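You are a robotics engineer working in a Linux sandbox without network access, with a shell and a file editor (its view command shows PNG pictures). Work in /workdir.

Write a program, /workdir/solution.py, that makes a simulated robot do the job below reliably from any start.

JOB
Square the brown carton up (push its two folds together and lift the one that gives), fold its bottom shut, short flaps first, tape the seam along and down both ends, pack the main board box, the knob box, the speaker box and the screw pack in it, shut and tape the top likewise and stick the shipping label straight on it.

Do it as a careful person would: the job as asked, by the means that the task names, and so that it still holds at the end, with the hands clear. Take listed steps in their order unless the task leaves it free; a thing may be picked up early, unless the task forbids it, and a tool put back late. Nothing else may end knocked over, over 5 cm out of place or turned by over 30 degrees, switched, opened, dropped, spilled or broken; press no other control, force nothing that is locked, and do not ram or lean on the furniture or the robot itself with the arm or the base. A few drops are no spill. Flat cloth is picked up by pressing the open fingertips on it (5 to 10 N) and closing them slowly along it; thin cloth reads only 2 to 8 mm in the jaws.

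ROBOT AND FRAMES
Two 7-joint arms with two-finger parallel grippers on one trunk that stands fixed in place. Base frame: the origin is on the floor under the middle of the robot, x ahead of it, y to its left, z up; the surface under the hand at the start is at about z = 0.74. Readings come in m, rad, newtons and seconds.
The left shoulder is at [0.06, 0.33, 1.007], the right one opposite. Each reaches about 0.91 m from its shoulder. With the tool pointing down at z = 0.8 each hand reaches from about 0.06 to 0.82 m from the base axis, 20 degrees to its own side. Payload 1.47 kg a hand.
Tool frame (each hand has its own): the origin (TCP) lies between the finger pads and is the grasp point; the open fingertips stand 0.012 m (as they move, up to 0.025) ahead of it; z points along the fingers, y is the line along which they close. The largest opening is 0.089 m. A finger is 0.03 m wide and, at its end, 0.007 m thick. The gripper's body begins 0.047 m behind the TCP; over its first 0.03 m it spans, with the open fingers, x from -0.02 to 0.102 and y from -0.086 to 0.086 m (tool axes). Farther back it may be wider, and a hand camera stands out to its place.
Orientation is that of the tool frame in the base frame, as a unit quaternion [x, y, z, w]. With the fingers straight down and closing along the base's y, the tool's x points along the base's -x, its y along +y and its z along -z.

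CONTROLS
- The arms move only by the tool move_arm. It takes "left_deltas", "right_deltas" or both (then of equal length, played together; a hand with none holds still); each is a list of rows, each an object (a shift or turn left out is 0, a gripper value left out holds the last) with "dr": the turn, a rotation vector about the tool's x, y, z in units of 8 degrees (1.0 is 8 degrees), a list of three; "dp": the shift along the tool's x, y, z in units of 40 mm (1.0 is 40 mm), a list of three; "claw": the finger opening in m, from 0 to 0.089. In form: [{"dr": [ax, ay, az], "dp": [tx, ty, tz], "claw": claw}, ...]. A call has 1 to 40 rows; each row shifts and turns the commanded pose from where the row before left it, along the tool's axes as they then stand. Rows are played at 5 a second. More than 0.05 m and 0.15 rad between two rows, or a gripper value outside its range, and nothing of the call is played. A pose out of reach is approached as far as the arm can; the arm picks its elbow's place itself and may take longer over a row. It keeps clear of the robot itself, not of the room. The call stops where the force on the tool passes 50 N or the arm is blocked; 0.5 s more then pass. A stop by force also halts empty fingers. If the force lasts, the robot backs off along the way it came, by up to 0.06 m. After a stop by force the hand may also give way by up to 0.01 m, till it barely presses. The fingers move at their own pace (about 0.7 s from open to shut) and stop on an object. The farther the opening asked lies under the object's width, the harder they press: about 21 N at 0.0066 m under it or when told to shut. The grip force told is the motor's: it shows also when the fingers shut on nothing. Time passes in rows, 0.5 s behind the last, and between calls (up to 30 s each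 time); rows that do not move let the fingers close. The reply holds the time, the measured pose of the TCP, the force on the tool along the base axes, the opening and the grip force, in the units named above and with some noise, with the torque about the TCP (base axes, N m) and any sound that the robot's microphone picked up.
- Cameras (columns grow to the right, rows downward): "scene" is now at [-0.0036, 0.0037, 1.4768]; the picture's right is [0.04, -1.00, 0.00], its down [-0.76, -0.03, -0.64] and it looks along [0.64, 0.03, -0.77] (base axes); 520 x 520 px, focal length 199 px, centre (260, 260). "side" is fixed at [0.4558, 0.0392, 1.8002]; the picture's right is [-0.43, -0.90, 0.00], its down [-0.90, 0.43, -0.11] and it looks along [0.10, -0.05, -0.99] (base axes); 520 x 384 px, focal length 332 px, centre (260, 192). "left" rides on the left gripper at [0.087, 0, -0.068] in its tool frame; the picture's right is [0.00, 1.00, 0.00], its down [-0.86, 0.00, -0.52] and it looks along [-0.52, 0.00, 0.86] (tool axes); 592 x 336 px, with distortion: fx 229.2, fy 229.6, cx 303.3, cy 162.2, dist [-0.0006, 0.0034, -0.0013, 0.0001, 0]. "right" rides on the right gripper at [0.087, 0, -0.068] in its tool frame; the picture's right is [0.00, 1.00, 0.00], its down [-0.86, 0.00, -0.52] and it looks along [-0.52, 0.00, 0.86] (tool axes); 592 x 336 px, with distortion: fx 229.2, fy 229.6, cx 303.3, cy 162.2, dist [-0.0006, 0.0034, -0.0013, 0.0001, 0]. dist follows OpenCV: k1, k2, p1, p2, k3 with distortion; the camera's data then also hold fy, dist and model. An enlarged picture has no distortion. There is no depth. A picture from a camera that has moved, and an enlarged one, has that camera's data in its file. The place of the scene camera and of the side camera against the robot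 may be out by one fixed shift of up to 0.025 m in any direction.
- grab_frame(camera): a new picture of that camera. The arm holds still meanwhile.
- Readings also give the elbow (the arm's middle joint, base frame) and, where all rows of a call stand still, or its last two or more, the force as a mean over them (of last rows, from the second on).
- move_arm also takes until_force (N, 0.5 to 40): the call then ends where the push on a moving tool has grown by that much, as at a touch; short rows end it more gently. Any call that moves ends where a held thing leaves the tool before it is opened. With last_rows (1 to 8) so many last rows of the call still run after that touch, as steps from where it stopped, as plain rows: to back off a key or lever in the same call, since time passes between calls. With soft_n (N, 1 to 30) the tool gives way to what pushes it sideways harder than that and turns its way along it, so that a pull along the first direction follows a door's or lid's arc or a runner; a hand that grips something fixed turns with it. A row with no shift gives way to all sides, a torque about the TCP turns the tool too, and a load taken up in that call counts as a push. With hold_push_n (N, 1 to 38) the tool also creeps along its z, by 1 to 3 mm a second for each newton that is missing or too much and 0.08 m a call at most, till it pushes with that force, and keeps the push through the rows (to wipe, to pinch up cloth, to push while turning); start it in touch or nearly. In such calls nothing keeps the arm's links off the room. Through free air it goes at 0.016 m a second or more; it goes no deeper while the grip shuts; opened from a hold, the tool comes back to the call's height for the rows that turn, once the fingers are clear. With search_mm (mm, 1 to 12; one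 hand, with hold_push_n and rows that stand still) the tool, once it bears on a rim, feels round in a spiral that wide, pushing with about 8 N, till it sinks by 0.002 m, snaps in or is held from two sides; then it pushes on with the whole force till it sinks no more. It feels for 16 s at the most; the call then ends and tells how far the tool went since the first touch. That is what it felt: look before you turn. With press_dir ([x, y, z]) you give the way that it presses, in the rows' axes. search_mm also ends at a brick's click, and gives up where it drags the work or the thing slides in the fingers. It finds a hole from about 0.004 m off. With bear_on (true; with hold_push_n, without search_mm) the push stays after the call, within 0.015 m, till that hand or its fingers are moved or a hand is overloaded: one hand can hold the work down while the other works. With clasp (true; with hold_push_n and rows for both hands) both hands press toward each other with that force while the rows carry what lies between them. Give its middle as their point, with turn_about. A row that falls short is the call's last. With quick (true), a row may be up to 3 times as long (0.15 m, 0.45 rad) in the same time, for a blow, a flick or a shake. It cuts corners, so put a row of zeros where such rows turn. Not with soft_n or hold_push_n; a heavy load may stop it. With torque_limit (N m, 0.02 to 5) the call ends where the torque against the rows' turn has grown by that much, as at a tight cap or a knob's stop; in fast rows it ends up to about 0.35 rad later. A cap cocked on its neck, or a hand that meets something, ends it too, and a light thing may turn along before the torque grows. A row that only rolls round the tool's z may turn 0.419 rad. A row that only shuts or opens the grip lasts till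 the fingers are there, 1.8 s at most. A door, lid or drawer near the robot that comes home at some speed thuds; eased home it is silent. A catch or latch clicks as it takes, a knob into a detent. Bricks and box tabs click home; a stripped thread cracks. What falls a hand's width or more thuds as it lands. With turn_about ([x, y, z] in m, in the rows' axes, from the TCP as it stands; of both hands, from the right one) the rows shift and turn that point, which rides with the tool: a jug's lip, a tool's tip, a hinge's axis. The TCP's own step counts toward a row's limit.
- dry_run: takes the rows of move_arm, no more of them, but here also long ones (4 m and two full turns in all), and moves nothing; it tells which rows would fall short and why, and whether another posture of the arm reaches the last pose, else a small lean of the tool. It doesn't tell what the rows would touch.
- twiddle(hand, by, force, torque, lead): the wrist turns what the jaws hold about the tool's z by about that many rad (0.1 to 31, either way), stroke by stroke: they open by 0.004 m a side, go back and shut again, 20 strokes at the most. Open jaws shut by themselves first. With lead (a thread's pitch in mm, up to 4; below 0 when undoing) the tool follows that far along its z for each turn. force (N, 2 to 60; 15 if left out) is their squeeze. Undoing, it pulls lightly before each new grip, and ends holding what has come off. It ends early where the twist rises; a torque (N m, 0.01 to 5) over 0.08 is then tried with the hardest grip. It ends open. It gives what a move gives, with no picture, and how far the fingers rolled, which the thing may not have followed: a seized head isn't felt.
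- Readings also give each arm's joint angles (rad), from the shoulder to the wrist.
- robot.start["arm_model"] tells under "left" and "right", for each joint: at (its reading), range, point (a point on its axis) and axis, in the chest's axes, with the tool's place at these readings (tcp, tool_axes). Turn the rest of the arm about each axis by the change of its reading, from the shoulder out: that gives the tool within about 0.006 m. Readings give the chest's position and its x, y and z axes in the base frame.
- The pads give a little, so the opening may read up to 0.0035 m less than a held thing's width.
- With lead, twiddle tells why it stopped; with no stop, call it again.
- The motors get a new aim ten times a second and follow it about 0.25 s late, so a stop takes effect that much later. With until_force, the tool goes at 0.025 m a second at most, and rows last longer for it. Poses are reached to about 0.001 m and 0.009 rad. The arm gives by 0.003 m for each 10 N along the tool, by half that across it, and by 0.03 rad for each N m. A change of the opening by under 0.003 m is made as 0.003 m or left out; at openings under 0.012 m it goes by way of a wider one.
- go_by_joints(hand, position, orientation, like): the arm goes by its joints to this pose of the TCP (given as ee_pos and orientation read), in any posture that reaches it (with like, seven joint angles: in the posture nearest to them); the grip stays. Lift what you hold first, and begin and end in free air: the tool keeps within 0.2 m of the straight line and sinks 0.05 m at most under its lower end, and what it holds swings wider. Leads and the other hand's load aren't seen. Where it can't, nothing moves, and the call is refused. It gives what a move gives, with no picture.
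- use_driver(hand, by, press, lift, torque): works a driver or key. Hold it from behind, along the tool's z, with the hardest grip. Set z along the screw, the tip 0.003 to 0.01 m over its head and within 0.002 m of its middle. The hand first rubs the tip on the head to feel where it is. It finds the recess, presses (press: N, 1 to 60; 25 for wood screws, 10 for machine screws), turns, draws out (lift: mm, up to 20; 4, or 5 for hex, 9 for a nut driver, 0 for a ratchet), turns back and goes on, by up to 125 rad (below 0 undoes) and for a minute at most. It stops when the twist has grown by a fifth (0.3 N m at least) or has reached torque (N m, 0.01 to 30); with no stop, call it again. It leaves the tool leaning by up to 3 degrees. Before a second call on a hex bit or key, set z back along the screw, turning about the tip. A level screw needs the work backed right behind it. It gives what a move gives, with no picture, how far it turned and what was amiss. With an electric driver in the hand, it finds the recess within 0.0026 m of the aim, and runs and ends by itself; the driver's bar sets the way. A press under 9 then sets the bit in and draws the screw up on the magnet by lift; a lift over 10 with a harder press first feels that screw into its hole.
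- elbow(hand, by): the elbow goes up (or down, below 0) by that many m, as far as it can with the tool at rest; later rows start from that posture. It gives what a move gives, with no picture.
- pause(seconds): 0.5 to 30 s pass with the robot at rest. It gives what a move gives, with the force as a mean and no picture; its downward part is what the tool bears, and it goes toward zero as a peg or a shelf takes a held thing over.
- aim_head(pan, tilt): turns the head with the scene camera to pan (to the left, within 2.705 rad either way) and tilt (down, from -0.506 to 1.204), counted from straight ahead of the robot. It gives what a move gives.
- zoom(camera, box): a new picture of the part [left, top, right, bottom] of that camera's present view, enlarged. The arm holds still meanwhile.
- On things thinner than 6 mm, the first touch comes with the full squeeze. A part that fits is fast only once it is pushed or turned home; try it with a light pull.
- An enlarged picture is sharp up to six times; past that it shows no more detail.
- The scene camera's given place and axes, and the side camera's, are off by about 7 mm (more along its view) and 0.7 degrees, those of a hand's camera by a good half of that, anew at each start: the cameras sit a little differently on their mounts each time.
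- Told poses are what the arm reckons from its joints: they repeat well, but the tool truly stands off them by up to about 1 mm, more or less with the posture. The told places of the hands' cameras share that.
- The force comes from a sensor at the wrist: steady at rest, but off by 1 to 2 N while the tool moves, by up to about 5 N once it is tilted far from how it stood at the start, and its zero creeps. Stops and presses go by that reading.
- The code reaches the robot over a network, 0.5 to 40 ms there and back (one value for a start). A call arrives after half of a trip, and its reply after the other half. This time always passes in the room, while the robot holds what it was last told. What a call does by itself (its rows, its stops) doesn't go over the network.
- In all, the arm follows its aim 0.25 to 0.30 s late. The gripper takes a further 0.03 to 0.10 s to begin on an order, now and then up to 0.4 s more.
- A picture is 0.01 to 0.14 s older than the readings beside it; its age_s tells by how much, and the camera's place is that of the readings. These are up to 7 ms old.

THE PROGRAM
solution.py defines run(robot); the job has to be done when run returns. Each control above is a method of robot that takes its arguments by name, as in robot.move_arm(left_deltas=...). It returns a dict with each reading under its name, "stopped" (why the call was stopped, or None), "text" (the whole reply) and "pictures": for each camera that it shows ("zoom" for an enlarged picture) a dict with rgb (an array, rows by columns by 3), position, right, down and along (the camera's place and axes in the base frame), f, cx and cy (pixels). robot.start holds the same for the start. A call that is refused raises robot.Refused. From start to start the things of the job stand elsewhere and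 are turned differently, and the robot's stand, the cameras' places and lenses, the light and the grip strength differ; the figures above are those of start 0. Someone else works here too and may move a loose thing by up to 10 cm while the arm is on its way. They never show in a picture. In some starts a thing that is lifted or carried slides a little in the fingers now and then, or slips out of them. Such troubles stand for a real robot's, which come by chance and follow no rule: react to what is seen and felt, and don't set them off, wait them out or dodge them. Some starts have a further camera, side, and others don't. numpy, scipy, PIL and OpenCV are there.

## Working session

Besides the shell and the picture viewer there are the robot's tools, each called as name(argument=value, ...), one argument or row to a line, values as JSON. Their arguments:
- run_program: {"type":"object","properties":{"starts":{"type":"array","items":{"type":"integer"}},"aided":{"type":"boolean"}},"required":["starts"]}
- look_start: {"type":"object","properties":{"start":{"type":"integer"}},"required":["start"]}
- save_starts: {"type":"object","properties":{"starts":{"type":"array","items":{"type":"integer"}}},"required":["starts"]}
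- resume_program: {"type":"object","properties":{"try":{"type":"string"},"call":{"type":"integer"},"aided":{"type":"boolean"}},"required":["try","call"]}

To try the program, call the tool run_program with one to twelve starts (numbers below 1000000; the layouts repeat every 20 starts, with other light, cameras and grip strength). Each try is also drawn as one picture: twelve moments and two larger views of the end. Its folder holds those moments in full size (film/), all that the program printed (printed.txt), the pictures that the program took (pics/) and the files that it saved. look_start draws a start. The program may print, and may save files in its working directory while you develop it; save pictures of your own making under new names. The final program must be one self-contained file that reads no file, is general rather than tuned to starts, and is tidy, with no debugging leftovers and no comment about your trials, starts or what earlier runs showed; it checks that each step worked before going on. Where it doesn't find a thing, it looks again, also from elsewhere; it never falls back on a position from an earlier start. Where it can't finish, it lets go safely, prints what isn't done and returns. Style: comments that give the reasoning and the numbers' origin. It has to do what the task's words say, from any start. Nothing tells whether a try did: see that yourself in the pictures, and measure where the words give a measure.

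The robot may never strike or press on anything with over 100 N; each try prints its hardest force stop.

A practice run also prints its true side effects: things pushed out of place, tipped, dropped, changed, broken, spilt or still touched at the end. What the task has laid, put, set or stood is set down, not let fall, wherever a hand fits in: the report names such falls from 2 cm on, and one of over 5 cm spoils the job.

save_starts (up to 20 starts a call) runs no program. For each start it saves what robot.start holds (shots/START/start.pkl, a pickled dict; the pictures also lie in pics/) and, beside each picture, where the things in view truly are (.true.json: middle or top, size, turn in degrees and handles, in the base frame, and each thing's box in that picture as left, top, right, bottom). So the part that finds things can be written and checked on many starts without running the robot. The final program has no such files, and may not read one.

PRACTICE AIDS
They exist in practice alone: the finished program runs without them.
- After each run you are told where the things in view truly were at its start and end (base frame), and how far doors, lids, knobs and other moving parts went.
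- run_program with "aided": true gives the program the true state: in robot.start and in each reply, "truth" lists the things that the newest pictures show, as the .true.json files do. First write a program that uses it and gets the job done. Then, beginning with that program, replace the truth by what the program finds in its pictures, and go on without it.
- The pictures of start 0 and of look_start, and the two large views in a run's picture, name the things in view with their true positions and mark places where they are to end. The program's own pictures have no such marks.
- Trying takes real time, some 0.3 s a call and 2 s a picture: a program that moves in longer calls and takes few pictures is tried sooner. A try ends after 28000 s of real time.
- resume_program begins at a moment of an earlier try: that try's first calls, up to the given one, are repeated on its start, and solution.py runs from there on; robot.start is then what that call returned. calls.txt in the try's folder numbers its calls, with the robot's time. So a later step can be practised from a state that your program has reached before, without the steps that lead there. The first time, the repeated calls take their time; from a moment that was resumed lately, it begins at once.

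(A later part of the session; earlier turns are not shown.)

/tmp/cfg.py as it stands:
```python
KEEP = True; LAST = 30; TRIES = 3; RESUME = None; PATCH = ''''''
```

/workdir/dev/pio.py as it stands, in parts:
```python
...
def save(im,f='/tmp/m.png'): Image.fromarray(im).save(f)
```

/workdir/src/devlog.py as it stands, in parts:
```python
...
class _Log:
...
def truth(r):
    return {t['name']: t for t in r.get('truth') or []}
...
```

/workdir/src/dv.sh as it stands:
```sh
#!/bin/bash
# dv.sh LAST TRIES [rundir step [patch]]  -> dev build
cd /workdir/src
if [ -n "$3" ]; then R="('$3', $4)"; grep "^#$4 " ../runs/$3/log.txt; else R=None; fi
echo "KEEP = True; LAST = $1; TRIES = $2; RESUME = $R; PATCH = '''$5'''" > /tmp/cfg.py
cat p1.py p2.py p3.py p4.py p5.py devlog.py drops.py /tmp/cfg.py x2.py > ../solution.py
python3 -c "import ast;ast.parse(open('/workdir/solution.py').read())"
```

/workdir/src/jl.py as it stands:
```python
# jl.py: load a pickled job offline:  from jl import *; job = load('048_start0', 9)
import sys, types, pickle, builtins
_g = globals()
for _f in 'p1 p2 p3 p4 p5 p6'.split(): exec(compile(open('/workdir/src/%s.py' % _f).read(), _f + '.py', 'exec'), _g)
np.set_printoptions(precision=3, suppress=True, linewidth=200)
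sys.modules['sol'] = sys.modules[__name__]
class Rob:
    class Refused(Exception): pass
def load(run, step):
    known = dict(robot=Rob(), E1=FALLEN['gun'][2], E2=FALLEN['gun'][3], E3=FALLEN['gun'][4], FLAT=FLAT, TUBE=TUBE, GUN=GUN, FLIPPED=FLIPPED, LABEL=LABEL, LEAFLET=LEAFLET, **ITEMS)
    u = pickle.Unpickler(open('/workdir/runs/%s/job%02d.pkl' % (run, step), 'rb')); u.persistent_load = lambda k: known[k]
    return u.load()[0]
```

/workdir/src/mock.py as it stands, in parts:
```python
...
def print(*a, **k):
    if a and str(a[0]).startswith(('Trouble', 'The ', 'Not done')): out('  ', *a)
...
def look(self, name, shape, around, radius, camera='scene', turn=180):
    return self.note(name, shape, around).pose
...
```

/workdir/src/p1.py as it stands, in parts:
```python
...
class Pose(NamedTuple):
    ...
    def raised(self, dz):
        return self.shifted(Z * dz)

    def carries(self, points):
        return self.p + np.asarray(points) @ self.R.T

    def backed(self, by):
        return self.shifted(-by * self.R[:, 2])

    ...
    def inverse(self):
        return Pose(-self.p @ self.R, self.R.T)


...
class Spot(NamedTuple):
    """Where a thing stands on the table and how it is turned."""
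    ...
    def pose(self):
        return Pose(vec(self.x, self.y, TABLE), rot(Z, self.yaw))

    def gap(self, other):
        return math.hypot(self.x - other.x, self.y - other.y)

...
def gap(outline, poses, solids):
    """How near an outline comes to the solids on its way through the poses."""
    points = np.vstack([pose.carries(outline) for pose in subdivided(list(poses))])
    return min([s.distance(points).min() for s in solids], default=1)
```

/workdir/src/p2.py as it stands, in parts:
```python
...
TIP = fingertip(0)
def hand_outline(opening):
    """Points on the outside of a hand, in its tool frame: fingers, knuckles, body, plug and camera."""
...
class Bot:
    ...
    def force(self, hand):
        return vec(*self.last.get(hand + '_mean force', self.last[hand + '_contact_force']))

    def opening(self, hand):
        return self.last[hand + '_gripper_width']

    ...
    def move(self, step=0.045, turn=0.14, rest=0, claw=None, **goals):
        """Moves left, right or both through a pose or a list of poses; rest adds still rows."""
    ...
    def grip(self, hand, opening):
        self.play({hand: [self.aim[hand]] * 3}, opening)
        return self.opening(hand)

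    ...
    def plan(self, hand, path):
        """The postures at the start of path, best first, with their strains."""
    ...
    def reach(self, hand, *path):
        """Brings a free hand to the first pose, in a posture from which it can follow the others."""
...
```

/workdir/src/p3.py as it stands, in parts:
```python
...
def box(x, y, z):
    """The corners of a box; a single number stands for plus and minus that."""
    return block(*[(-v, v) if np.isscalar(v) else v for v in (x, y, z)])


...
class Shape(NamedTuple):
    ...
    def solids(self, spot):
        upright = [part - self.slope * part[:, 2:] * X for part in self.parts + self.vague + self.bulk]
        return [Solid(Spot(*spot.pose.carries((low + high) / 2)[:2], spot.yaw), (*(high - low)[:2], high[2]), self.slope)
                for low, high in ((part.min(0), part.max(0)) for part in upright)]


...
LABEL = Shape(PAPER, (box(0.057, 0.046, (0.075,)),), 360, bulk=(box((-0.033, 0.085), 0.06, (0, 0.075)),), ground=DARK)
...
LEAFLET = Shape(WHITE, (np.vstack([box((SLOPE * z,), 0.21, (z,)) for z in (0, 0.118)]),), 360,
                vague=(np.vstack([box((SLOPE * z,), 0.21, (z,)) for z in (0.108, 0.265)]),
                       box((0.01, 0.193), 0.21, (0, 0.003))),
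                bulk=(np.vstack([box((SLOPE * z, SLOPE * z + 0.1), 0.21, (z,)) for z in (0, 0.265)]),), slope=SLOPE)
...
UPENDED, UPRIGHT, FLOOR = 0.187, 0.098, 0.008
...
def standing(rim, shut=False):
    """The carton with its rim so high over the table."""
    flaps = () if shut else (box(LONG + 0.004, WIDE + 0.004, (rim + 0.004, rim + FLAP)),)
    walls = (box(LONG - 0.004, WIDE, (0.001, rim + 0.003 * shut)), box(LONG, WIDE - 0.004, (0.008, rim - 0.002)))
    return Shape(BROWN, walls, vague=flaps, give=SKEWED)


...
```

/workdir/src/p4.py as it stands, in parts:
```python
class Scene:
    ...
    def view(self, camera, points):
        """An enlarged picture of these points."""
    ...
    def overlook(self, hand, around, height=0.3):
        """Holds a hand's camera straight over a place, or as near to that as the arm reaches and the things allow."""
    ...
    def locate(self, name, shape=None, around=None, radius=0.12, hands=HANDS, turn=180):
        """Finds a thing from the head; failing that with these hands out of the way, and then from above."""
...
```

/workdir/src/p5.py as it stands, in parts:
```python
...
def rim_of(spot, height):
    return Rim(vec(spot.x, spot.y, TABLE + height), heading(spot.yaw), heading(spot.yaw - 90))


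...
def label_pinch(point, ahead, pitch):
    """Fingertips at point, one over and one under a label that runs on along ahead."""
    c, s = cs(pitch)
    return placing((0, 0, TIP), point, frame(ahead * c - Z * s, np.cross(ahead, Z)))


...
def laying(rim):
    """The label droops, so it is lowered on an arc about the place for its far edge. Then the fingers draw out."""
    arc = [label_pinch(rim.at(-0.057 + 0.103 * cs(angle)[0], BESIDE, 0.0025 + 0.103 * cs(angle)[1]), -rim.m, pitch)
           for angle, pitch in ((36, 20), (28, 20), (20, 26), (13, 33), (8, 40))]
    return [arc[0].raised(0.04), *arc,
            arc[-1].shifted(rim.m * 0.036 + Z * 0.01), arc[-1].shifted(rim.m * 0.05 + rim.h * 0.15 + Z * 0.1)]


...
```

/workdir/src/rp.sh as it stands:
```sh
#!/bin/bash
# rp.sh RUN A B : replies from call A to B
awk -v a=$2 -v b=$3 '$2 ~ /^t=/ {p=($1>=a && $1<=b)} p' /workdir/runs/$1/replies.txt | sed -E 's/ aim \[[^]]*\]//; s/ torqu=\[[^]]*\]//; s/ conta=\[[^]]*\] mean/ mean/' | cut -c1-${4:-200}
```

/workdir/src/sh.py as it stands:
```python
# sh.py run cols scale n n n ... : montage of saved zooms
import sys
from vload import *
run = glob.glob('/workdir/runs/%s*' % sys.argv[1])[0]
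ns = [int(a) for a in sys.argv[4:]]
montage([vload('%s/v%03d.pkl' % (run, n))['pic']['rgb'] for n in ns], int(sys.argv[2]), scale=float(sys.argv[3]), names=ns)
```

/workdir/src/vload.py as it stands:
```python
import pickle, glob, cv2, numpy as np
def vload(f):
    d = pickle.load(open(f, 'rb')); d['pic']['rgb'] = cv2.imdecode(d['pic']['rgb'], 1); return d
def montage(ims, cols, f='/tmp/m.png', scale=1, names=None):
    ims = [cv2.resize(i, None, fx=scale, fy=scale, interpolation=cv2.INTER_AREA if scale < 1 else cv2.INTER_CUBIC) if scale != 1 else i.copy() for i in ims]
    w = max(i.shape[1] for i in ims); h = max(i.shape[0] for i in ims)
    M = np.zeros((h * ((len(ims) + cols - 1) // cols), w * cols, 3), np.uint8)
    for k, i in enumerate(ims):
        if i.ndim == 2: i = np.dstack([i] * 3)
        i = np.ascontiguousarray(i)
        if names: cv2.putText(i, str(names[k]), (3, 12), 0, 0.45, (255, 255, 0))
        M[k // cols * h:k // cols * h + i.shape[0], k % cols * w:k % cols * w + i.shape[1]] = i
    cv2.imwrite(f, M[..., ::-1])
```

```bash
cd /workdir/runs; for s in 21 31 25 30; do echo == $s; sed -n '/^#21/,$p' 061_start$s/log.txt | grep -v joints | cut -c1-150 | head -16; done
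```

```text
== 21
#21 peel the label off: call 477 t=977 cpu=95
  look 478 label scene [ 0.726  0.141 28.067] 1.00 err 0.7 0.8 0.1 
  look 482 label left [ 0.726  0.139 27.888] 0.98 err 1.1 -0.5 -0.1 
  NOT STANDING 485 label
TROUBLE call 485 the label has been moved run/peel_label/expect
  look 493 label scene [ 0.726  0.141 28.057] 1.00 err 0.6 0.7 0.1 
  look 497 label left [ 0.727  0.14  27.774] 0.99 err 1.6 0.4 -0.2 
  NOT STANDING 500 label
TROUBLE call 500 the label has been moved run/peel_label/expect
  look 508 label scene [ 0.726  0.141 28.09 ] 1.00 err 0.7 0.7 0.1 
  look 512 label left [ 0.726  0.14  27.842] 0.98 err 0.9 -0.2 -0.2 
  NOT STANDING 515 label
TROUBLE call 515 the label has been moved run/peel_label/expect
GAVE UP
END call 522 t=1046 cpu=100 ([0.534, -0.26, 0.79], 180.0, 90) ftf=90.2
== 31
#21 peel the label off: call 507 t=1067 cpu=139
  look 508 label scene [ 0.589  0.092 30.566] 1.00 err 1.9 0.1 -0.4 
  look 512 label left [ 0.588  0.091 30.423] 0.98 err 0.6 -0.5 -0.6 
  NOT STANDING 515 label
TROUBLE call 515 the label has been moved run/peel_label/expect
  look 523 label scene [ 0.589  0.092 30.629] 0.99 err 2.0 0.1 -0.4 
  look 527 label left [ 0.587  0.092 30.438] 0.98 err 0.5 -0.3 -0.6 
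  NOT STANDING 530 label
TROUBLE call 530 the label has been moved run/peel_label/expect
  look 538 label scene [ 0.589  0.092 30.556] 1.00 err 1.9 0.1 -0.4 
  look 542 label left [ 0.588  0.091 30.407] 0.96 err 0.6 -0.6 -0.6 
  NOT STANDING 545 label
TROUBLE call 545 the label has been moved run/peel_label/expect
GAVE UP
END call 552 t=1129 cpu=145 ([0.502, -0.296, 0.79], 180.0, 90) btf=90.2 fbf=90.0 ftf=90.2 ltf=90.0
== 25
#21 peel the label off: call 494 t=988 cpu=103
  look 495 label scene [0.617 0.128 4.199] 0.92 err 1.8 1.9 0.2 
  look 499 label left [0.616 0.128 4.108] 0.98 err 0.8 2.2 0.1 
    held 505 label [25.  -3.1 61.2] tilt 1 0 yaw -0
   !! call 505 move_arm ['stopped in row 9 (left hand): the held thing left the tool; the commanded pose is now the measured one']
    held 506 label [87.4 -3.2 50.3] tilt 1 0 yaw 0
    held 507 label [ 88.   -3.5 -78.5] tilt 1 0 yaw 0
    held 508 label [ 88.   -3.5 -78.5] tilt 1 0 yaw 0
  NOT STANDING 508 label
#22 lay the label on: call 508 t=1010 cpu=105
    held 509 label [ 88.   -3.5 -78.5] tilt 1 0 yaw 0
  look 509 carton scene [  0.502  -0.202 179.339] 0.96 err -3.4 1.5 -0.7 ([0.504, -0.296, 0.79], 180.0, 90) bbf=90.0 btf=90.2 bw=91.6 ftf=90.2 ltf=90.
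    held 510 label [ 56.9 290.7 -66.1] tilt 1 5 yaw 5
    held 511 label [ 56.2 290.1 -66.3] tilt 1 5 yaw 5
    held 512 label [ 56.2 290.1 -66.3] tilt 1 5 yaw 5
  NOT STANDING 512 carton
== 30
#21 peel the label off: call 549 t=1135 cpu=144
  look 550 label scene [0.676 0.13  5.945] 1.00 err 0.1 0.6 -0.1 
  look 554 label left [0.676 0.128 5.833] 0.99 err 0.3 -1.0 -0.2 
    held 560 label [16.2  0.5 70.6] tilt 10 0 yaw 0
   !! call 560 move_arm ['stopped in row 7 (left hand): the held thing left the tool; the commanded pose is now the measured one']
    held 561 label [92.  -0.  51.4] tilt 0 0 yaw 0
    held 562 label [ 91.9  -0.1 -79.3] tilt 0 0 yaw 0
    held 563 label [ 91.9  -0.1 -79.3] tilt 0 0 yaw 0
  NOT STANDING 563 label
#22 lay the label on: call 563 t=1159 cpu=146
    held 564 label [ 91.9  -0.1 -79.3] tilt 0 0 yaw 0
  look 564 carton scene [  0.498  -0.169 180.113] 0.90 err -1.8 -0.0 0.1 ([0.5, -0.261, 0.79], -180.0, 90) bbf=90.0 btf=90.2 bw=90.1 ftf=90.2 ltf=90.0
    held 565 label [128.3 258.3 -71. ] tilt 0 5 yaw 6
    held 566 label [128.2 258.2 -70.8] tilt 0 5 yaw 6
    held 567 label [128.2 258.2 -70.8] tilt 0 5 yaw 6
    held 568 label [128.3 258.3 -70.8] tilt 0 5 yaw 6
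```

```bash
cd /workdir/src; python3 sh.py 061_start21 3 0.7 478 482 485; cp /tmp/m.png /tmp/m1.png; python3 sh.py 061_start25 3 0.7 499 502 508; python3 -c "
from PIL import Image
a,b=Image.open('/tmp/m1.png'),Image.open('/tmp/m.png'); c=Image.new('RGB',(max(a.width,b.width),a.height+b.height)); c.paste(a,(0,0)); c.paste(b,(0,a.height)); c.save('/tmp/m.png')"; ./rp.sh 061_start25 500 507 210 | grep -v "^    right"; for s in 7 9 22 26; do sed -n '/^#21/,/^#22/p' ../runs/061_start$s/log.txt | grep -E "held|!!|look.*left" | cut -c1-120; done
```

```text
500 t=997.7 <module>/run/peel_label/reach/transit {'hand': 'left'} 
    left ee_po=[0.4904, 0.1197, 0.9298] conta=[0.4, 0.4, 0.1] gripp=0.089 joint=[-0.098, -0.178, 0.733, 2.583, -1.97, 0.611, 0.935] g=0.1
501 t=999.6 <module>/run/peel_label/move {} 
    left ee_po=[0.5165, 0.1205, 0.8378] mean =[0.54, 0.07, -0.05] gripp=0.0253 joint=[-0.073, 0.264, 0.719, 2.519, -2.222, 0.962, 1.079] g=0.0
503 t=1001.9 <module>/run/peel_label/move {} 
    left ee_po=[0.5489, 0.1232, 0.823] mean =[0.58, 0.15, -0.07] gripp=0.0253 joint=[-0.079, 0.38, 0.667, 2.428, -2.302, 0.979, 1.059] g=0.1
504 t=1003.4 <module>/run/peel_label/grip {} 
    left ee_po=[0.5487, 0.1234, 0.8274] mean =[-2.8, 1.62, 6.26] gripp=0.0035 joint=[-0.075, 0.372, 0.67, 2.435, -2.304, 0.997, 1.066] g=23.2
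505 t=1005.5 <module>/run/peel_label/move {} stopped in row 9 (left hand): the held thing left the tool; the commanded pose is now the measured one
    left ee_po=[0.5001, 0.119, 0.8343] conta=[0.7, 0.1, 0.2] gripp=0.0 joint=[-0.051, 0.243, 0.73, 2.557, -2.201, 0.981, 1.105] g=18.5
506 t=1008.5 <module>/run/peel_label/move {} 
    left ee_po=[0.4377, 0.1156, 0.845] conta=[0.8, 0.4, -0.1] gripp=0.0 joint=[0.01, 0.054, 0.817, 2.704, -2.04, 0.944, 1.154] g=19.6
507 t=1010.4 <module>/run/peel_label/move {} 
    left ee_po=[0.4377, 0.1156, 0.9743] conta=[0.6, 0.2, 0.2] gripp=0.0 joint=[0.061, -0.499, 0.637, 2.707, -1.621, 0.461, 0.679] g=19.5
  look 568 label left [ 0.701  0.092 -1.5  ] 0.98 err 0.9 0.9 0.5 
    held 574 label [-6.3 -0.9 42.6] tilt 39 0 yaw -2
    held 575 label [-5.6 -1.  42.5] tilt 39 0 yaw -2
    held 576 label [-5.6 -1.  42.5] tilt 39 0 yaw -2
  look 484 label left [  0.646   0.074 -25.219] 0.98 err 2.5 0.8 -0.2 
    held 490 label [-7.6 -1.  42.8] tilt 39 0 yaw 0
    held 491 label [-6.7 -1.  42.8] tilt 39 0 yaw 0
    held 492 label [-6.7 -1.  42.8] tilt 39 0 yaw 0
  look 517 label left [0.685 0.142 0.567] 0.98 err -0.1 1.6 0.6 
    held 523 label [-7.4 -1.  44.2] tilt 39 0 yaw -1
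    held 524 label [-6.4 -0.7 44. ] tilt 39 0 yaw -1
    held 525 label [-6.4 -0.7 44. ] tilt 39 0 yaw -1
  look 533 label left [ 0.684  0.041 -0.451] 0.98 err -0.7 1.0 -0.5 
    held 539 label [-4.6 -0.2 42.2] tilt 40 0 yaw 1
    held 540 label [-4.5 -0.3 41.9] tilt 38 0 yaw 0
    held 541 label [-4.5 -0.3 41.9] tilt 39 0 yaw 0
```

View /tmp/m.png

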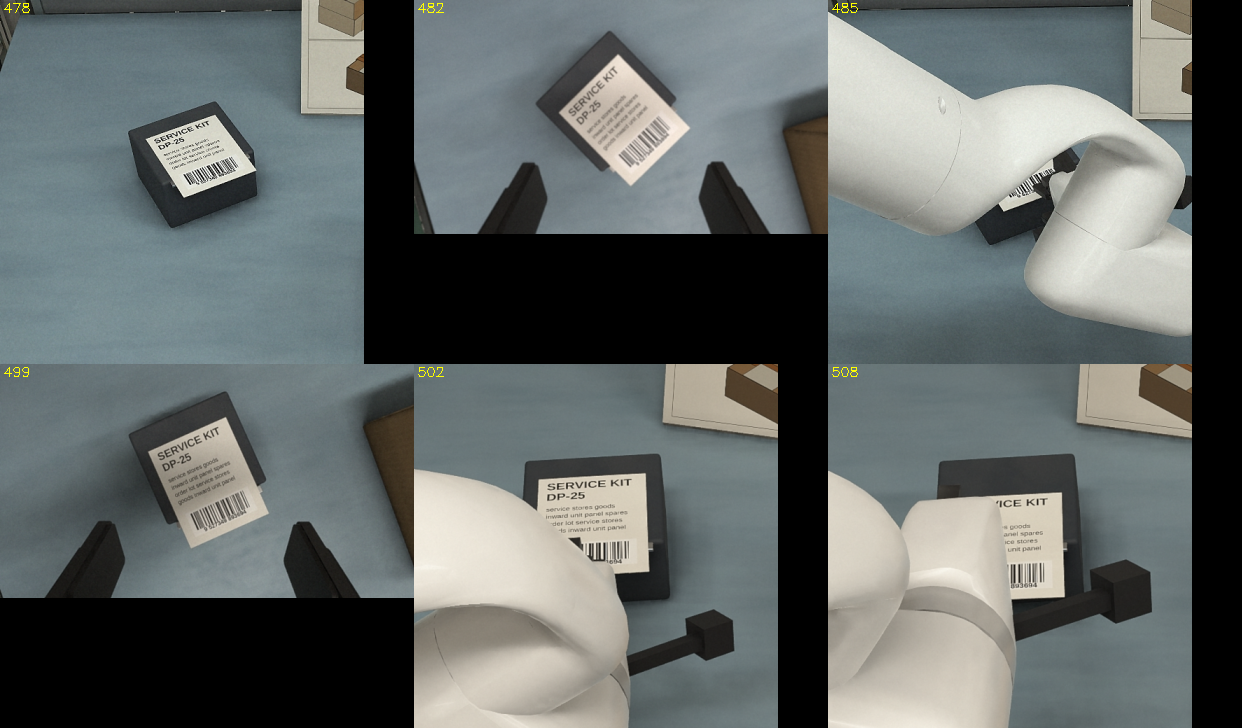

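```bash
cd /workdir/src; for s in 30:558:560 7:572:574 9:488:490 22:521:523 26:537:539; do IFS=: read a b c <<< "$s"; echo == $a; ./rp.sh 061_start$a $b $c 130 | grep -v "^    right" | sed 's/joint=.*//'; done; python3 - <<'E'
import pickle,json
d=pickle.load(open('/workdir/runs/061_start25/v499.pkl','rb'))
for t in d['truth']:
    if 'label' in t['name']: print(t)
d=pickle.load(open('/workdir/runs/061_start25/v508.pkl','rb'))
for t in d['truth']:
    if 'label' in t['name']: print(t)
E
```

```text
== 30
558 t=1150.3 <module>/run/peel_label/move {} 
    left ee_po=[0.6091, 0.1218, 0.8216] mean =[1.27, -0.18, 0.15] gripp=0.0245 
559 t=1151.9 <module>/run/peel_label/grip {} 
    left ee_po=[0.6107, 0.1218, 0.8285] mean =[-2.5, 1.47, 7.68] gripp=0.0028 
560 t=1153.7 <module>/run/peel_label/move {} stopped in row 7 (left hand): the held thing left the tool; the commanded pose is now
    left ee_po=[0.5722, 0.1171, 0.8312] conta=[1.6, -0.2, 0.4] gripp=0.0 
== 7
572 t=1152.7 <module>/run/peel_label/move {} 
    left ee_po=[0.634, 0.094, 0.822] mean =[-0.19, -0.08, -0.06] gripp=0.0251 
573 t=1154.2 <module>/run/peel_label/grip {} 
    left ee_po=[0.6346, 0.093, 0.8293] mean =[-4.18, 2.06, 7.51] gripp=0.0025 
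574 t=1158.8 <module>/run/peel_label/move {} 
    left ee_po=[0.5224, 0.0963, 0.8448] conta=[-0.2, -0.1, 0.0] gripp=0.0003 
== 9
488 t=994.3 <module>/run/peel_label/move {} 
    left ee_po=[0.5861, 0.1017, 0.8221] mean =[0.25, -0.14, -0.32] gripp=0.0252 
489 t=995.6 <module>/run/peel_label/grip {} 
    left ee_po=[0.586, 0.1017, 0.829] mean =[-2.67, 1.2, 6.6] gripp=0.0027 
490 t=1000.2 <module>/run/peel_label/move {} 
    left ee_po=[0.4847, 0.1502, 0.8446] conta=[0.3, -0.1, -0.3] gripp=0.0003 
== 22
521 t=1077.7 <module>/run/peel_label/move {} 
    left ee_po=[0.6182, 0.1406, 0.8218] mean =[0.9, 1.38, -0.44] gripp=0.025 
522 t=1079.2 <module>/run/peel_label/grip {} 
    left ee_po=[0.6187, 0.1405, 0.8278] mean =[-2.44, 2.82, 6.09] gripp=0.0032 
523 t=1083.8 <module>/run/peel_label/move {} 
    left ee_po=[0.5064, 0.1393, 0.8441] conta=[0.9, 1.6, -0.5] gripp=0.0003 
== 26
537 t=1115.6 <module>/run/peel_label/move {} 
    left ee_po=[0.6175, 0.0416, 0.8221] mean =[-0.71, 0.01, 0.47] gripp=0.0248 
538 t=1117.0 <module>/run/peel_label/grip {} 
    left ee_po=[0.6177, 0.0414, 0.8262] mean =[-2.93, 1.4, 5.07] gripp=0.0037 
539 t=1121.6 <module>/run/peel_label/move {} 
    left ee_po=[0.5054, 0.042, 0.8447] conta=[-0.7, 0.0, 0.5] gripp=0.0004 
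{'name': 'shipping label', 'centre': [0.615, 0.126, 0.815], 'size': [0.092, 0.114, 0.0], 'yaw': -86.0, 'tilt': 0, 'foot_top_z': [0.814, 0.816]}
{'name': 'label feeder', 'centre': [0.641, 0.128, 0.777], 'size': [0.12, 0.118, 0.075], 'yaw': -86.0, 'tilt': 0, 'foot_top_z': [0.74, 0.815]}
{'name': 'shipping label', 'centre': [0.592, 0.123, 0.813], 'size': [0.092, 0.114, 0.0], 'yaw': -86.0, 'tilt': 1, 'foot_top_z': [0.81, 0.816]}
{'name': 'label feeder', 'centre': [0.641, 0.128, 0.777], 'size': [0.12, 0.118, 0.075], 'yaw': -86.0, 'tilt': 0, 'foot_top_z': [0.74, 0.815]}
```

```bash
cd /workdir/src; cat >> drops.py <<'E'
def peel(job, pitch, depth, dz, rise=0.3, step=0.006, opening=0.025):
    bot, scene = job.bot, job.scene
    scene.locate('label', turn=30); scene.overlook('left', scene.spots['label'])
    scene.look('label', LABEL, scene.spots['label'], 0.03, 'left', 10)
    label = scene.spots['label'].pose
    edge, ahead = label.carries((-0.057, 0, 0.075)), label.R[:, 0]
    P = lambda x, z: label_pinch(edge + ahead * x + Z * z, ahead, pitch)
    before, pinch = P(-0.02, 0.012 * pitch / 25), P(depth, dz)
    print('strain', bot.plan('left', [before.backed(0.03).raised(0.08), before, pinch, P(-0.1, 0.02), P(-0.1, 0.15)])[1][:3])
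    bot.reach('left', before.backed(0.03).raised(0.08), before, pinch, P(-0.1, 0.02), P(-0.1, 0.15))
    bot.move(left=before, step=0.02, claw=opening, rest=2)
    scene.view('left', edge + box(0.04, 0.06, 0.03))
    bot.move(left=pinch, step=0.006, rest=3); f0 = bot.force('left')
    scene.view('left', edge + box(0.04, 0.06, 0.03))
    bot.grip('left', 0)
    def show(tag):
        scene.view('left', bot.pose('left').p + ahead * 0.04 + box(0.05, 0.06, 0.04)); t = _Log.truth.get('shipping label')
        c = t and label.inverse().carries(t['centre']) * 1000
        print(tag, _Log.n, 'w', bot.opening('left'), 'F', (label.R.T @ (bot.force('left') - f0)).round(1), 'tip', (label.inverse().carries(bot.pose('left').carries((0, 0, TIP))) * 1000).round(1), t and (c.round(1), t['tilt']))
    show('shut')
    for d in (0.004, 0.008, 0.014, 0.022, 0.035, 0.06, 0.112):
        bot.move(left=P(depth - d, dz + min(d * rise, 0.023)), step=step, rest=2); show('%.3f' % d)
E
./dv.sh 21 3 061_start25 21 "peel(job, 25, 0.012, -0.003)"
```

```text
#21 peel the label off: call 494 t=988 cpu=103
```

resume_program(
  try="061_start25",
  call=494,
  aided=true,
)

```text
start 25: the program ran to its end; ended at 1024 s after 36 calls; force stops 0; side effects: sk label is still touched; picture: runs/062_start25/film.png
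truly, at the start (base frame, m): brown carton middle [0.514, -0.086, 0.742], turned -88.0 degrees; main board box middle [0.456, 0.124, 0.753], turned -83.0 degrees; brown carton inside top [0.472, -0.087, 0.833], turned -88.0 degrees; knob box middle [0.385, 0.24, 0.754], turned -177.0 degrees; speaker box middle [0.591, 0.246, 0.755], turned -108.0 degrees; screw pack middle [0.449, 0.292, 0.756], turned 6.0 degrees; shipping label middle [0.615, 0.126, 0.815], turned -86.0 degrees; brown carton left bottom flap middle [0.423, -0.064, 0.749], turned to 0.0 degrees (shut 90.0, open 0.0); brown carton front bottom flap middle [0.42, -0.089, 0.742], turned to 0.0 degrees (shut 90.0, open 0.0); brown carton left wall middle [0.513, -0.061, 0.749], turned to 2.0 degrees (shut 90.0, open 0.0); brown carton back bottom flap middle [0.425, -0.269, 0.752], turned to 0.0 degrees (shut 90.0, open 0.0); brown carton back wall middle [0.519, -0.266, 0.752], turned to 178.0 degrees (shut 90.0, open 0.0); brown carton left top flap middle [0.603, -0.058, 0.749], turned to 0.0 degrees (shut 90.0, open 0.0); brown carton front top flap middle [0.607, -0.083, 0.742], turned to 0.0 degrees (shut 90.0, open 0.0); brown carton back top flap middle [0.613, -0.263, 0.752], turned to 0.0 degrees (shut 90.0, open 0.0); label feeder middle [0.641, 0.128, 0.777], turned -86.0 degrees
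truly, at the end (base frame, m): brown carton middle [0.504, -0.296, 0.79], turned 180.0 degrees; main board box middle [0.557, -0.265, 0.76], turned 93.0 degrees; brown carton inside top [0.505, -0.204, 0.748], turned 180.0 degrees; knob box middle [0.455, -0.27, 0.761], turned -91.0 degrees; speaker box middle [0.543, -0.192, 0.762], turned 0.0 degrees; screw pack middle [0.467, -0.192, 0.764], turned 14.0 degrees; shipping label middle [0.499, 0.118, 0.804], turned -85.0 degrees; label feeder middle [0.641, 0.128, 0.777], turned -86.0 degrees; brown carton back wall middle [0.5, -0.112, 0.79], turned to 91.6 degrees (shut 90.0, open 0.0); brown carton back top flap middle [0.5, -0.158, 0.838], turned to 90.2 degrees (shut 90.0, open 0.0); brown carton back bottom flap middle [0.5, -0.158, 0.742], turned to 90.0 degrees (shut 90.0, open 0.0); brown carton right top flap middle [0.431, -0.203, 0.834], turned to 90.0 degrees (shut 90.0, open 0.0); brown carton right wall middle [0.385, -0.204, 0.79], turned to 88.4 degrees (shut 90.0, open 0.0); brown carton left top flap middle [0.573, -0.206, 0.834], turned to 90.0 degrees (shut 90.0, open 0.0); brown carton left bottom flap middle [0.573, -0.206, 0.745], turned to 89.7 degrees (shut 90.0, open 0.0); brown carton front top flap middle [0.504, -0.25, 0.838], turned to 90.2 degrees (shut 90.0, open 0.0)
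truly, parts that move: brown carton left bottom flap turns from 90 (shut) to 0 (open) degrees: 0 at the start, 0 to 111.4 on the way, 89.7 at the end; brown carton front bottom flap turns from 90 (shut) to 0 (open) degrees: 0 at the start, 0 to 90.3 on the way, 90 at the end; brown carton left wall turns from 90 (shut) to 0 (open) degrees: 2 at the start, 2 to 135 on the way, 88.4 at the end; brown carton back bottom flap turns from 90 (shut) to 0 (open) degrees: 0 at the start, -0.1 to 90.3 on the way, 90 at the end; brown carton back wall turns from 90 (shut) to 0 (open) degrees: 178 at the start, 45 to 178 on the way, 91.6 at the end; brown carton left top flap turns from 90 (shut) to 0 (open) degrees: 0 at the start, 0 to 112.3 on the way, 90 at the end; brown carton front top flap turns from 90 (shut) to 0 (open) degrees: 0 at the start, -0.1 to 90.3 on the way, 90.2 at the end; brown carton back top flap turns from 90 (shut) to 0 (open) degrees: 0 at the start, -2.3 to 90.3 on the way, 90.2 at the end
```

```bash
cd /workdir/runs; d=$(ls -d 0*_start25 | tail -1); echo $d; grep -v -E "joints|held" $d/log.txt | cut -c1-200 | head -30; ls $d/v*
```

```text
062_start25
  look 495 label scene [0.617 0.127 4.145] 0.90 err 1.9 1.4 0.1 
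  look 499 label left [0.616 0.128 4.004] 0.97 err 0.8 2.2 0.0 
strain [0.0959 0.1088 0.1044]
shut 509 w 0.0035 F [-4.1  2.6 10. ] tip [-43.8   0.   78.2] (array([-0.9, -2.1, 78. ]), 0)
0.004 512 w 0.0029 F [ 4.5 -0.   8.2] tip [-43.5  -0.   80. ] (array([-0.9, -2.1, 79. ]), 0)
0.008 515 w 0.0026 F [5.3 0.2 7.4] tip [-47.1  -0.1  80.8] (array([-3.9, -1.9, 85. ]), 17)
0.014 518 w 0.0019 F [2.1 0.8 6.1] tip [-55.9  -0.2  80.3] (array([-10. ,  -2.5,  83. ]), 14)
0.022 521 w 0.0003 F [-0.1  0.   0.2] tip [-66.3   0.4  79. ] (array([-42. ,  -2.3, 100. ]), 70)
0.035 524 w 0.0003 F [0.  0.1 0.1] tip [-79.7   0.2  82.2] (array([-33. ,  -1.9,  81. ]), 23)
0.060 527 w 0.0003 F [-0.4 -0.2  0.1] tip [-104.4   -0.    90. ] (array([-56.1,  -2.3,  83. ]), 1)
0.112 530 w 0.0003 F [0.  0.  0.3] tip [-156.6   -0.1   95.4] (array([-117.2,   -2. ,   64. ]), 39)
END call 530 t=1024 cpu=3 ([0.504, -0.296, 0.79], 180.0, 90) bbf=90.0 btf=90.2 bw=91.6 ftf=90.2 lbf=89.7 ltf=90.0 lw=88.4
062_start25/v495.pkl
062_start25/v499.pkl
062_start25/v503.pkl
062_start25/v506.pkl
062_start25/v509.pkl
062_start25/v512.pkl
062_start25/v515.pkl
062_start25/v518.pkl
062_start25/v521.pkl
062_start25/v524.pkl
062_start25/v527.pkl
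062_start25/v530.pkl
```

```bash
cd /workdir/src; python3 sh.py 062_start25 3 0.8 503 506 509 512 515 518 521 524 527
```

```text
(no output)
```

View /tmp/m.png

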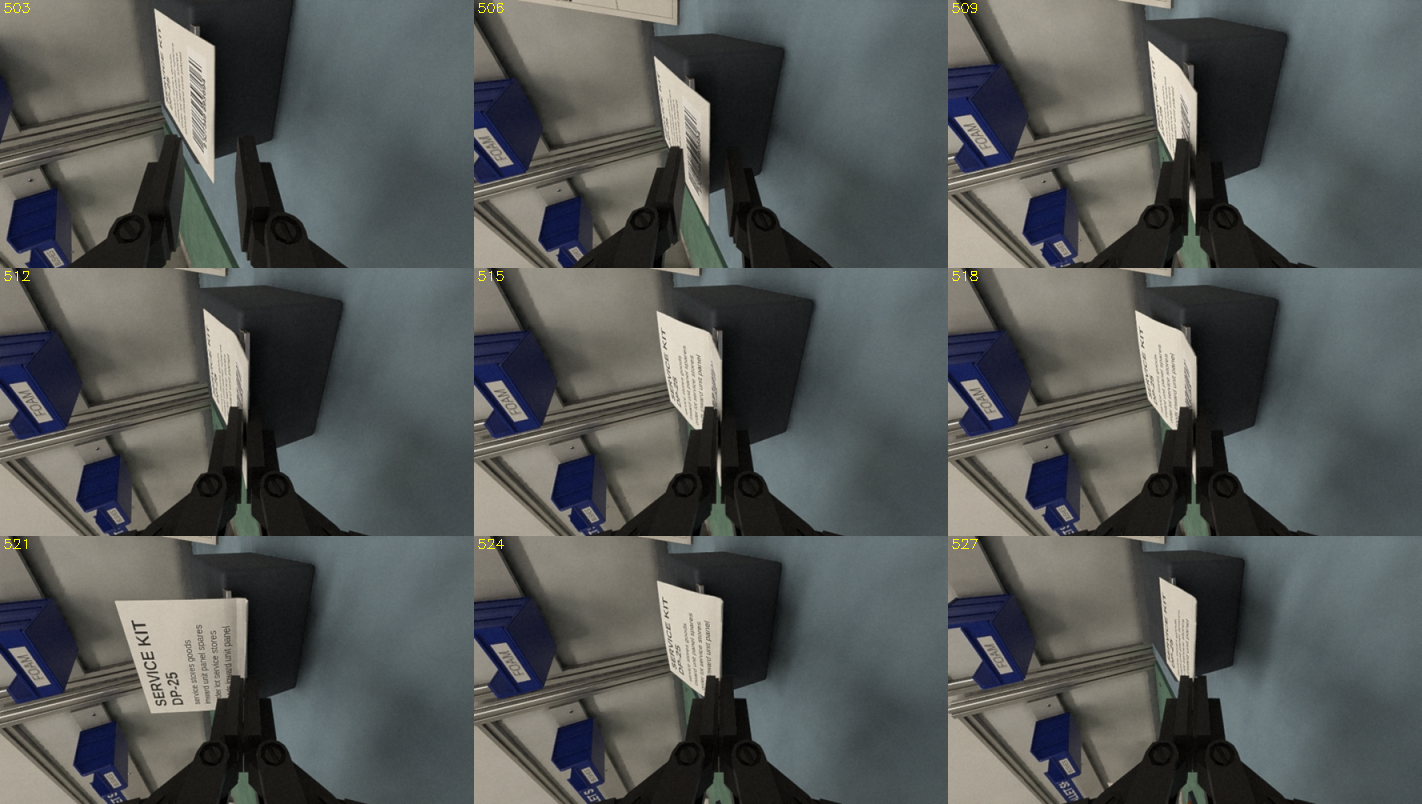

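```bash
cd /workdir/src; cat > /tmp/t3.py <<'E'
import sys; sys.path.insert(0,'/workdir/src')
from jl import *
L = pickle.load(open('/workdir/src/layouts.pkl','rb'))
job = load('061_start25', 21); bot, scene = job.bot, job.scene
edges = {0:.43, 1:.43, 2:.38, 3:.26, 4:.42, 5:.32, 6:.38, 7:.43, 8:.32, 9:.32, 10:.32, 11:.33, 12:.32, 13:.2, 14:.43, 15:.22, 16:.31, 17:.37, 18:.37, 19:.32}
for i in range(20):
    sp = Spot(*L[i]['shipping label'])
    feeder = sp.pose.carries(LABEL.corners); x = max(0.5, edges[i] + 0.11)
    along = Spot(x, max(min([-0.165, *feeder[feeder[:, 0] < x + 0.12, 1] - 0.275]), -0.2), 180)
    bot.solids = {'leaflet': LEAFLET.solids(Spot(*L[i]['leaflet'])), 'carton': standing(UPRIGHT, True).solids(along), 'label': LABEL.solids(sp)}
    edge, ahead = sp.pose.carries((-0.057, 0, 0.075)), sp.pose.R[:, 0]
    row = []
    for pitch in (0, 5, 10, 15, 25):
        P = lambda x, z, p=pitch: label_pinch(edge + ahead * x + Z * z, ahead, p)
        path = [P(-0.05, 0.08), P(-0.02, 0), P(0.012, 0), P(-0.02, 0.004), P(-0.04, 0.05), P(-0.04, 0.13, 20)]
        row.append(bot.plan('left', path)[1].min()); row.append(bot.plan('left', path + laying(rim_of(along, UPRIGHT)))[1].min())
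    print(i, np.round(sp, 2), np.round(row, 1), round(gap(hand_outline(.025), [label_pinch(edge + ahead * x, ahead, 5) for x in (-0.05, 0.012)], bot.solids['carton']), 3), flush=True)
E
OMP_NUM_THREADS=1 python3 /tmp/t3.py
```

```text
0 [ 0.74  0.2  -4.  ] [2.  2.  2.  2.  1.6 2.1 0.7 1.1 0.2 0.7] 0.176
1 [ 0.72  0.14 28.  ] [0.4 0.4 0.4 0.4 0.3 0.3 0.3 0.3 0.2 0.3] 0.013
2 [0.68 0.14 0.  ] [0.3 0.3 0.2 0.3 0.1 0.3 0.1 0.3 0.1 0.3] 0.1
3 [  0.62   0.18 -23.  ] [1.  6.1 0.9 4.1 0.7 3.7 1.  2.9 0.9 1.5] 0.213
4 [0.74 0.14 0.  ] [0.3 0.4 0.3 0.4 0.2 0.3 0.1 0.3 0.1 0.3] 0.1
5 [0.62 0.13 4.  ] [0.2 0.4 0.2 0.4 0.1 0.4 0.1 0.4 0.1 0.4] 0.107
6 [0.68 0.04 0.  ] [0.3 0.3 0.2 0.3 0.2 0.3 0.2 0.3 0.2 0.3] 0.001
7 [ 0.7   0.09 -2.  ] [0.3 0.4 0.2 0.4 0.2 0.4 0.1 0.4 0.1 0.4] 0.092
8 [ 0.67  0.2  18.  ] [0.2 0.3 0.2 0.3 0.1 0.3 0.1 0.3 0.1 0.3] 0.096
9 [  0.64   0.07 -25.  ] [3.8 7.6 3.7 5.5 1.7 3.7 1.  2.4 0.2 1.8] 0.143
10 [0.68 0.13 6.  ] [0.2 0.3 0.2 0.3 0.1 0.3 0.1 0.3 0.1 0.3] 0.068
11 [ 0.59  0.09 31.  ] [0.5 0.5 0.5 0.5 0.4 0.4 0.4 0.4 0.3 0.4] -0.007
12 [ 0.62  0.06 -3.  ] [0.3 0.4 0.2 0.4 0.2 0.4 0.1 0.4 0.1 0.4] 0.059
13 [0.5  0.14 2.  ] [1.6 1.6 1.4 1.4 1.4 1.4 1.3 1.3 1.1 1.1] 0.129
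14 [  0.75  -0.01 -20.  ] [2.4 2.4 2.4 2.4 1.6 2.2 0.4 1.  0.4 0.6] 0.012
15 [ 0.59  0.11 25.  ] [0.4 0.4 0.4 0.4 0.3 0.4 0.3 0.4 0.2 0.4] 0.024
16 [  0.69   0.08 -10.  ] [0.5 0.7 0.5 0.7 0.4 0.7 0.5 0.6 0.1 0.3] 0.063
17 [0.68 0.04 0.  ] [0.3 0.3 0.2 0.3 0.2 0.3 0.2 0.3 0.2 0.3] 0.001
18 [0.68 0.04 0.  ] [0.3 0.3 0.2 0.3 0.2 0.3 0.2 0.3 0.2 0.3] 0.001
19 [0.69 0.15 1.  ] [0.3 0.3 0.2 0.3 0.1 0.3 0.1 0.3 0.1 0.3] 0.104
```

```bash
cd /workdir/src; ./dv.sh 21 3 061_start25 21 "peel(job, 15, 0.016, 0.005, opening=0.034)"
```

```text
#21 peel the label off: call 494 t=988 cpu=103
```

resume_program(
  try="061_start25",
  call=494,
  aided=true,
)

```text
start 25: the program ran to its end; ended at 1024 s after 36 calls; force stops 0; side effects: sk label is still touched; picture: runs/063_start25/film.png
truly, at the start (base frame, m): brown carton middle [0.514, -0.086, 0.742], turned -88.0 degrees; main board box middle [0.456, 0.124, 0.753], turned -83.0 degrees; brown carton inside top [0.472, -0.087, 0.833], turned -88.0 degrees; knob box middle [0.385, 0.24, 0.754], turned -177.0 degrees; speaker box middle [0.591, 0.246, 0.755], turned -108.0 degrees; screw pack middle [0.449, 0.292, 0.756], turned 6.0 degrees; shipping label middle [0.615, 0.126, 0.815], turned -86.0 degrees; brown carton left bottom flap middle [0.423, -0.064, 0.749], turned to 0.0 degrees (shut 90.0, open 0.0); brown carton front bottom flap middle [0.42, -0.089, 0.742], turned to 0.0 degrees (shut 90.0, open 0.0); brown carton left wall middle [0.513, -0.061, 0.749], turned to 2.0 degrees (shut 90.0, open 0.0); brown carton back bottom flap middle [0.425, -0.269, 0.752], turned to 0.0 degrees (shut 90.0, open 0.0); brown carton back wall middle [0.519, -0.266, 0.752], turned to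 178.0 degrees (shut 90.0, open 0.0); brown carton left top flap middle [0.603, -0.058, 0.749], turned to 0.0 degrees (shut 90.0, open 0.0); brown carton front top flap middle [0.607, -0.083, 0.742], turned to 0.0 degrees (shut 90.0, open 0.0); brown carton back top flap middle [0.613, -0.263, 0.752], turned to 0.0 degrees (shut 90.0, open 0.0); label feeder middle [0.641, 0.128, 0.777], turned -86.0 degrees
truly, at the end (base frame, m): brown carton middle [0.504, -0.296, 0.79], turned 180.0 degrees; shipping label middle [0.498, 0.118, 0.82], turned -85.0 degrees; label feeder middle [0.641, 0.128, 0.777], turned -86.0 degrees; brown carton back wall middle [0.5, -0.112, 0.79], turned to 91.6 degrees (shut 90.0, open 0.0); brown carton back top flap middle [0.5, -0.158, 0.838], turned to 90.2 degrees (shut 90.0, open 0.0); brown carton right top flap middle [0.431, -0.203, 0.834], turned to 90.0 degrees (shut 90.0, open 0.0); brown carton right wall middle [0.385, -0.204, 0.79], turned to 88.4 degrees (shut 90.0, open 0.0); brown carton left top flap middle [0.573, -0.206, 0.834], turned to 90.0 degrees (shut 90.0, open 0.0); brown carton front top flap middle [0.504, -0.25, 0.838], turned to 90.2 degrees (shut 90.0, open 0.0); blue tape gun middle [0.517, -0.487, 0.769], turned 5.0 degrees
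truly, parts that move: brown carton left bottom flap turns from 90 (shut) to 0 (open) degrees: 0 at the start, 0 to 0 on the way, 0 at the end; brown carton front bottom flap turns from 90 (shut) to 0 (open) degrees: 0 at the start, 0 to 0 on the way, 0 at the end; brown carton left wall turns from 90 (shut) to 0 (open) degrees: 2 at the start, 2 to 88.4 on the way, 88.4 at the end; brown carton back bottom flap turns from 90 (shut) to 0 (open) degrees: 0 at the start, 0 to 0 on the way, 0 at the end; brown carton back wall turns from 90 (shut) to 0 (open) degrees: 178 at the start, 91.6 to 178 on the way, 91.6 at the end; brown carton left top flap turns from 90 (shut) to 0 (open) degrees: 0 at the start, 0 to 90 on the way, 90 at the end; brown carton front top flap turns from 90 (shut) to 0 (open) degrees: 0 at the start, 0 to 90.2 on the way, 90.2 at the end; brown carton back top flap turns from 90 (shut) to 0 (open) degrees: 0 at the start, 0 to 90.2 on the way, 90.2 at the end
```

```bash
cd /workdir/runs; d=$(ls -d 0*_start25 | tail -1); echo $d; grep -v -E "joints|held" $d/log.txt | cut -c1-200 | head -30; cd ../src; python3 sh.py $d 3 0.8 503 506 509 512 515 518 521 524 527
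```

```text
063_start25
  look 495 label scene [0.617 0.128 4.208] 0.88 err 1.8 1.9 0.2 
  look 499 label left [0.616 0.128 4.135] 0.98 err 0.9 2.2 0.1 
strain [0.1232 0.1242 0.1242]
shut 509 w 0.0003 F [-0.4  0.4  3. ] tip [-40.8  -0.1  81.2] (array([-1. , -2.1, 80. ]), 0)
0.004 512 w 0.0003 F [0.5 0.3 1.5] tip [-44.8   0.1  81.6] (array([-4. , -1.9, 80. ]), 0)
0.008 515 w 0.0003 F [-0.2 -0.4  0. ] tip [-48.7  -0.3  82.9] (array([-9. , -1.5, 81. ]), 2)
0.014 518 w 0.0003 F [-0.7 -0.4  0.3] tip [-55.2  -0.2  84.3] (array([-15.1,  -2.1,  82. ]), 4)
0.022 521 w 0.0003 F [-1.1 -0.5  0.6] tip [-63.    0.1  86.7] (array([-23.1,  -2.5,  83. ]), 7)
0.035 524 w 0.0003 F [-0.1  0.1  0. ] tip [-75.7   0.2  90.8] (array([-36.1,  -1.6,  85. ]), 10)
0.060 527 w 0.0003 F [-0.   0.2  0.2] tip [-100.6    0.5   97.8] (array([-61.2,  -1.8,  88. ]), 15)
0.112 530 w 0.0003 F [0.  0.1 0.4] tip [-152.6    0.5  103. ] (array([-118.3,   -1.7,   80. ]), 31)
END call 530 t=1024 cpu=2 ([0.504, -0.296, 0.79], 180.0, 90) btf=90.2 bw=91.6 ftf=90.2 ltf=90.0 rtf=90.0 rw=88.4
```

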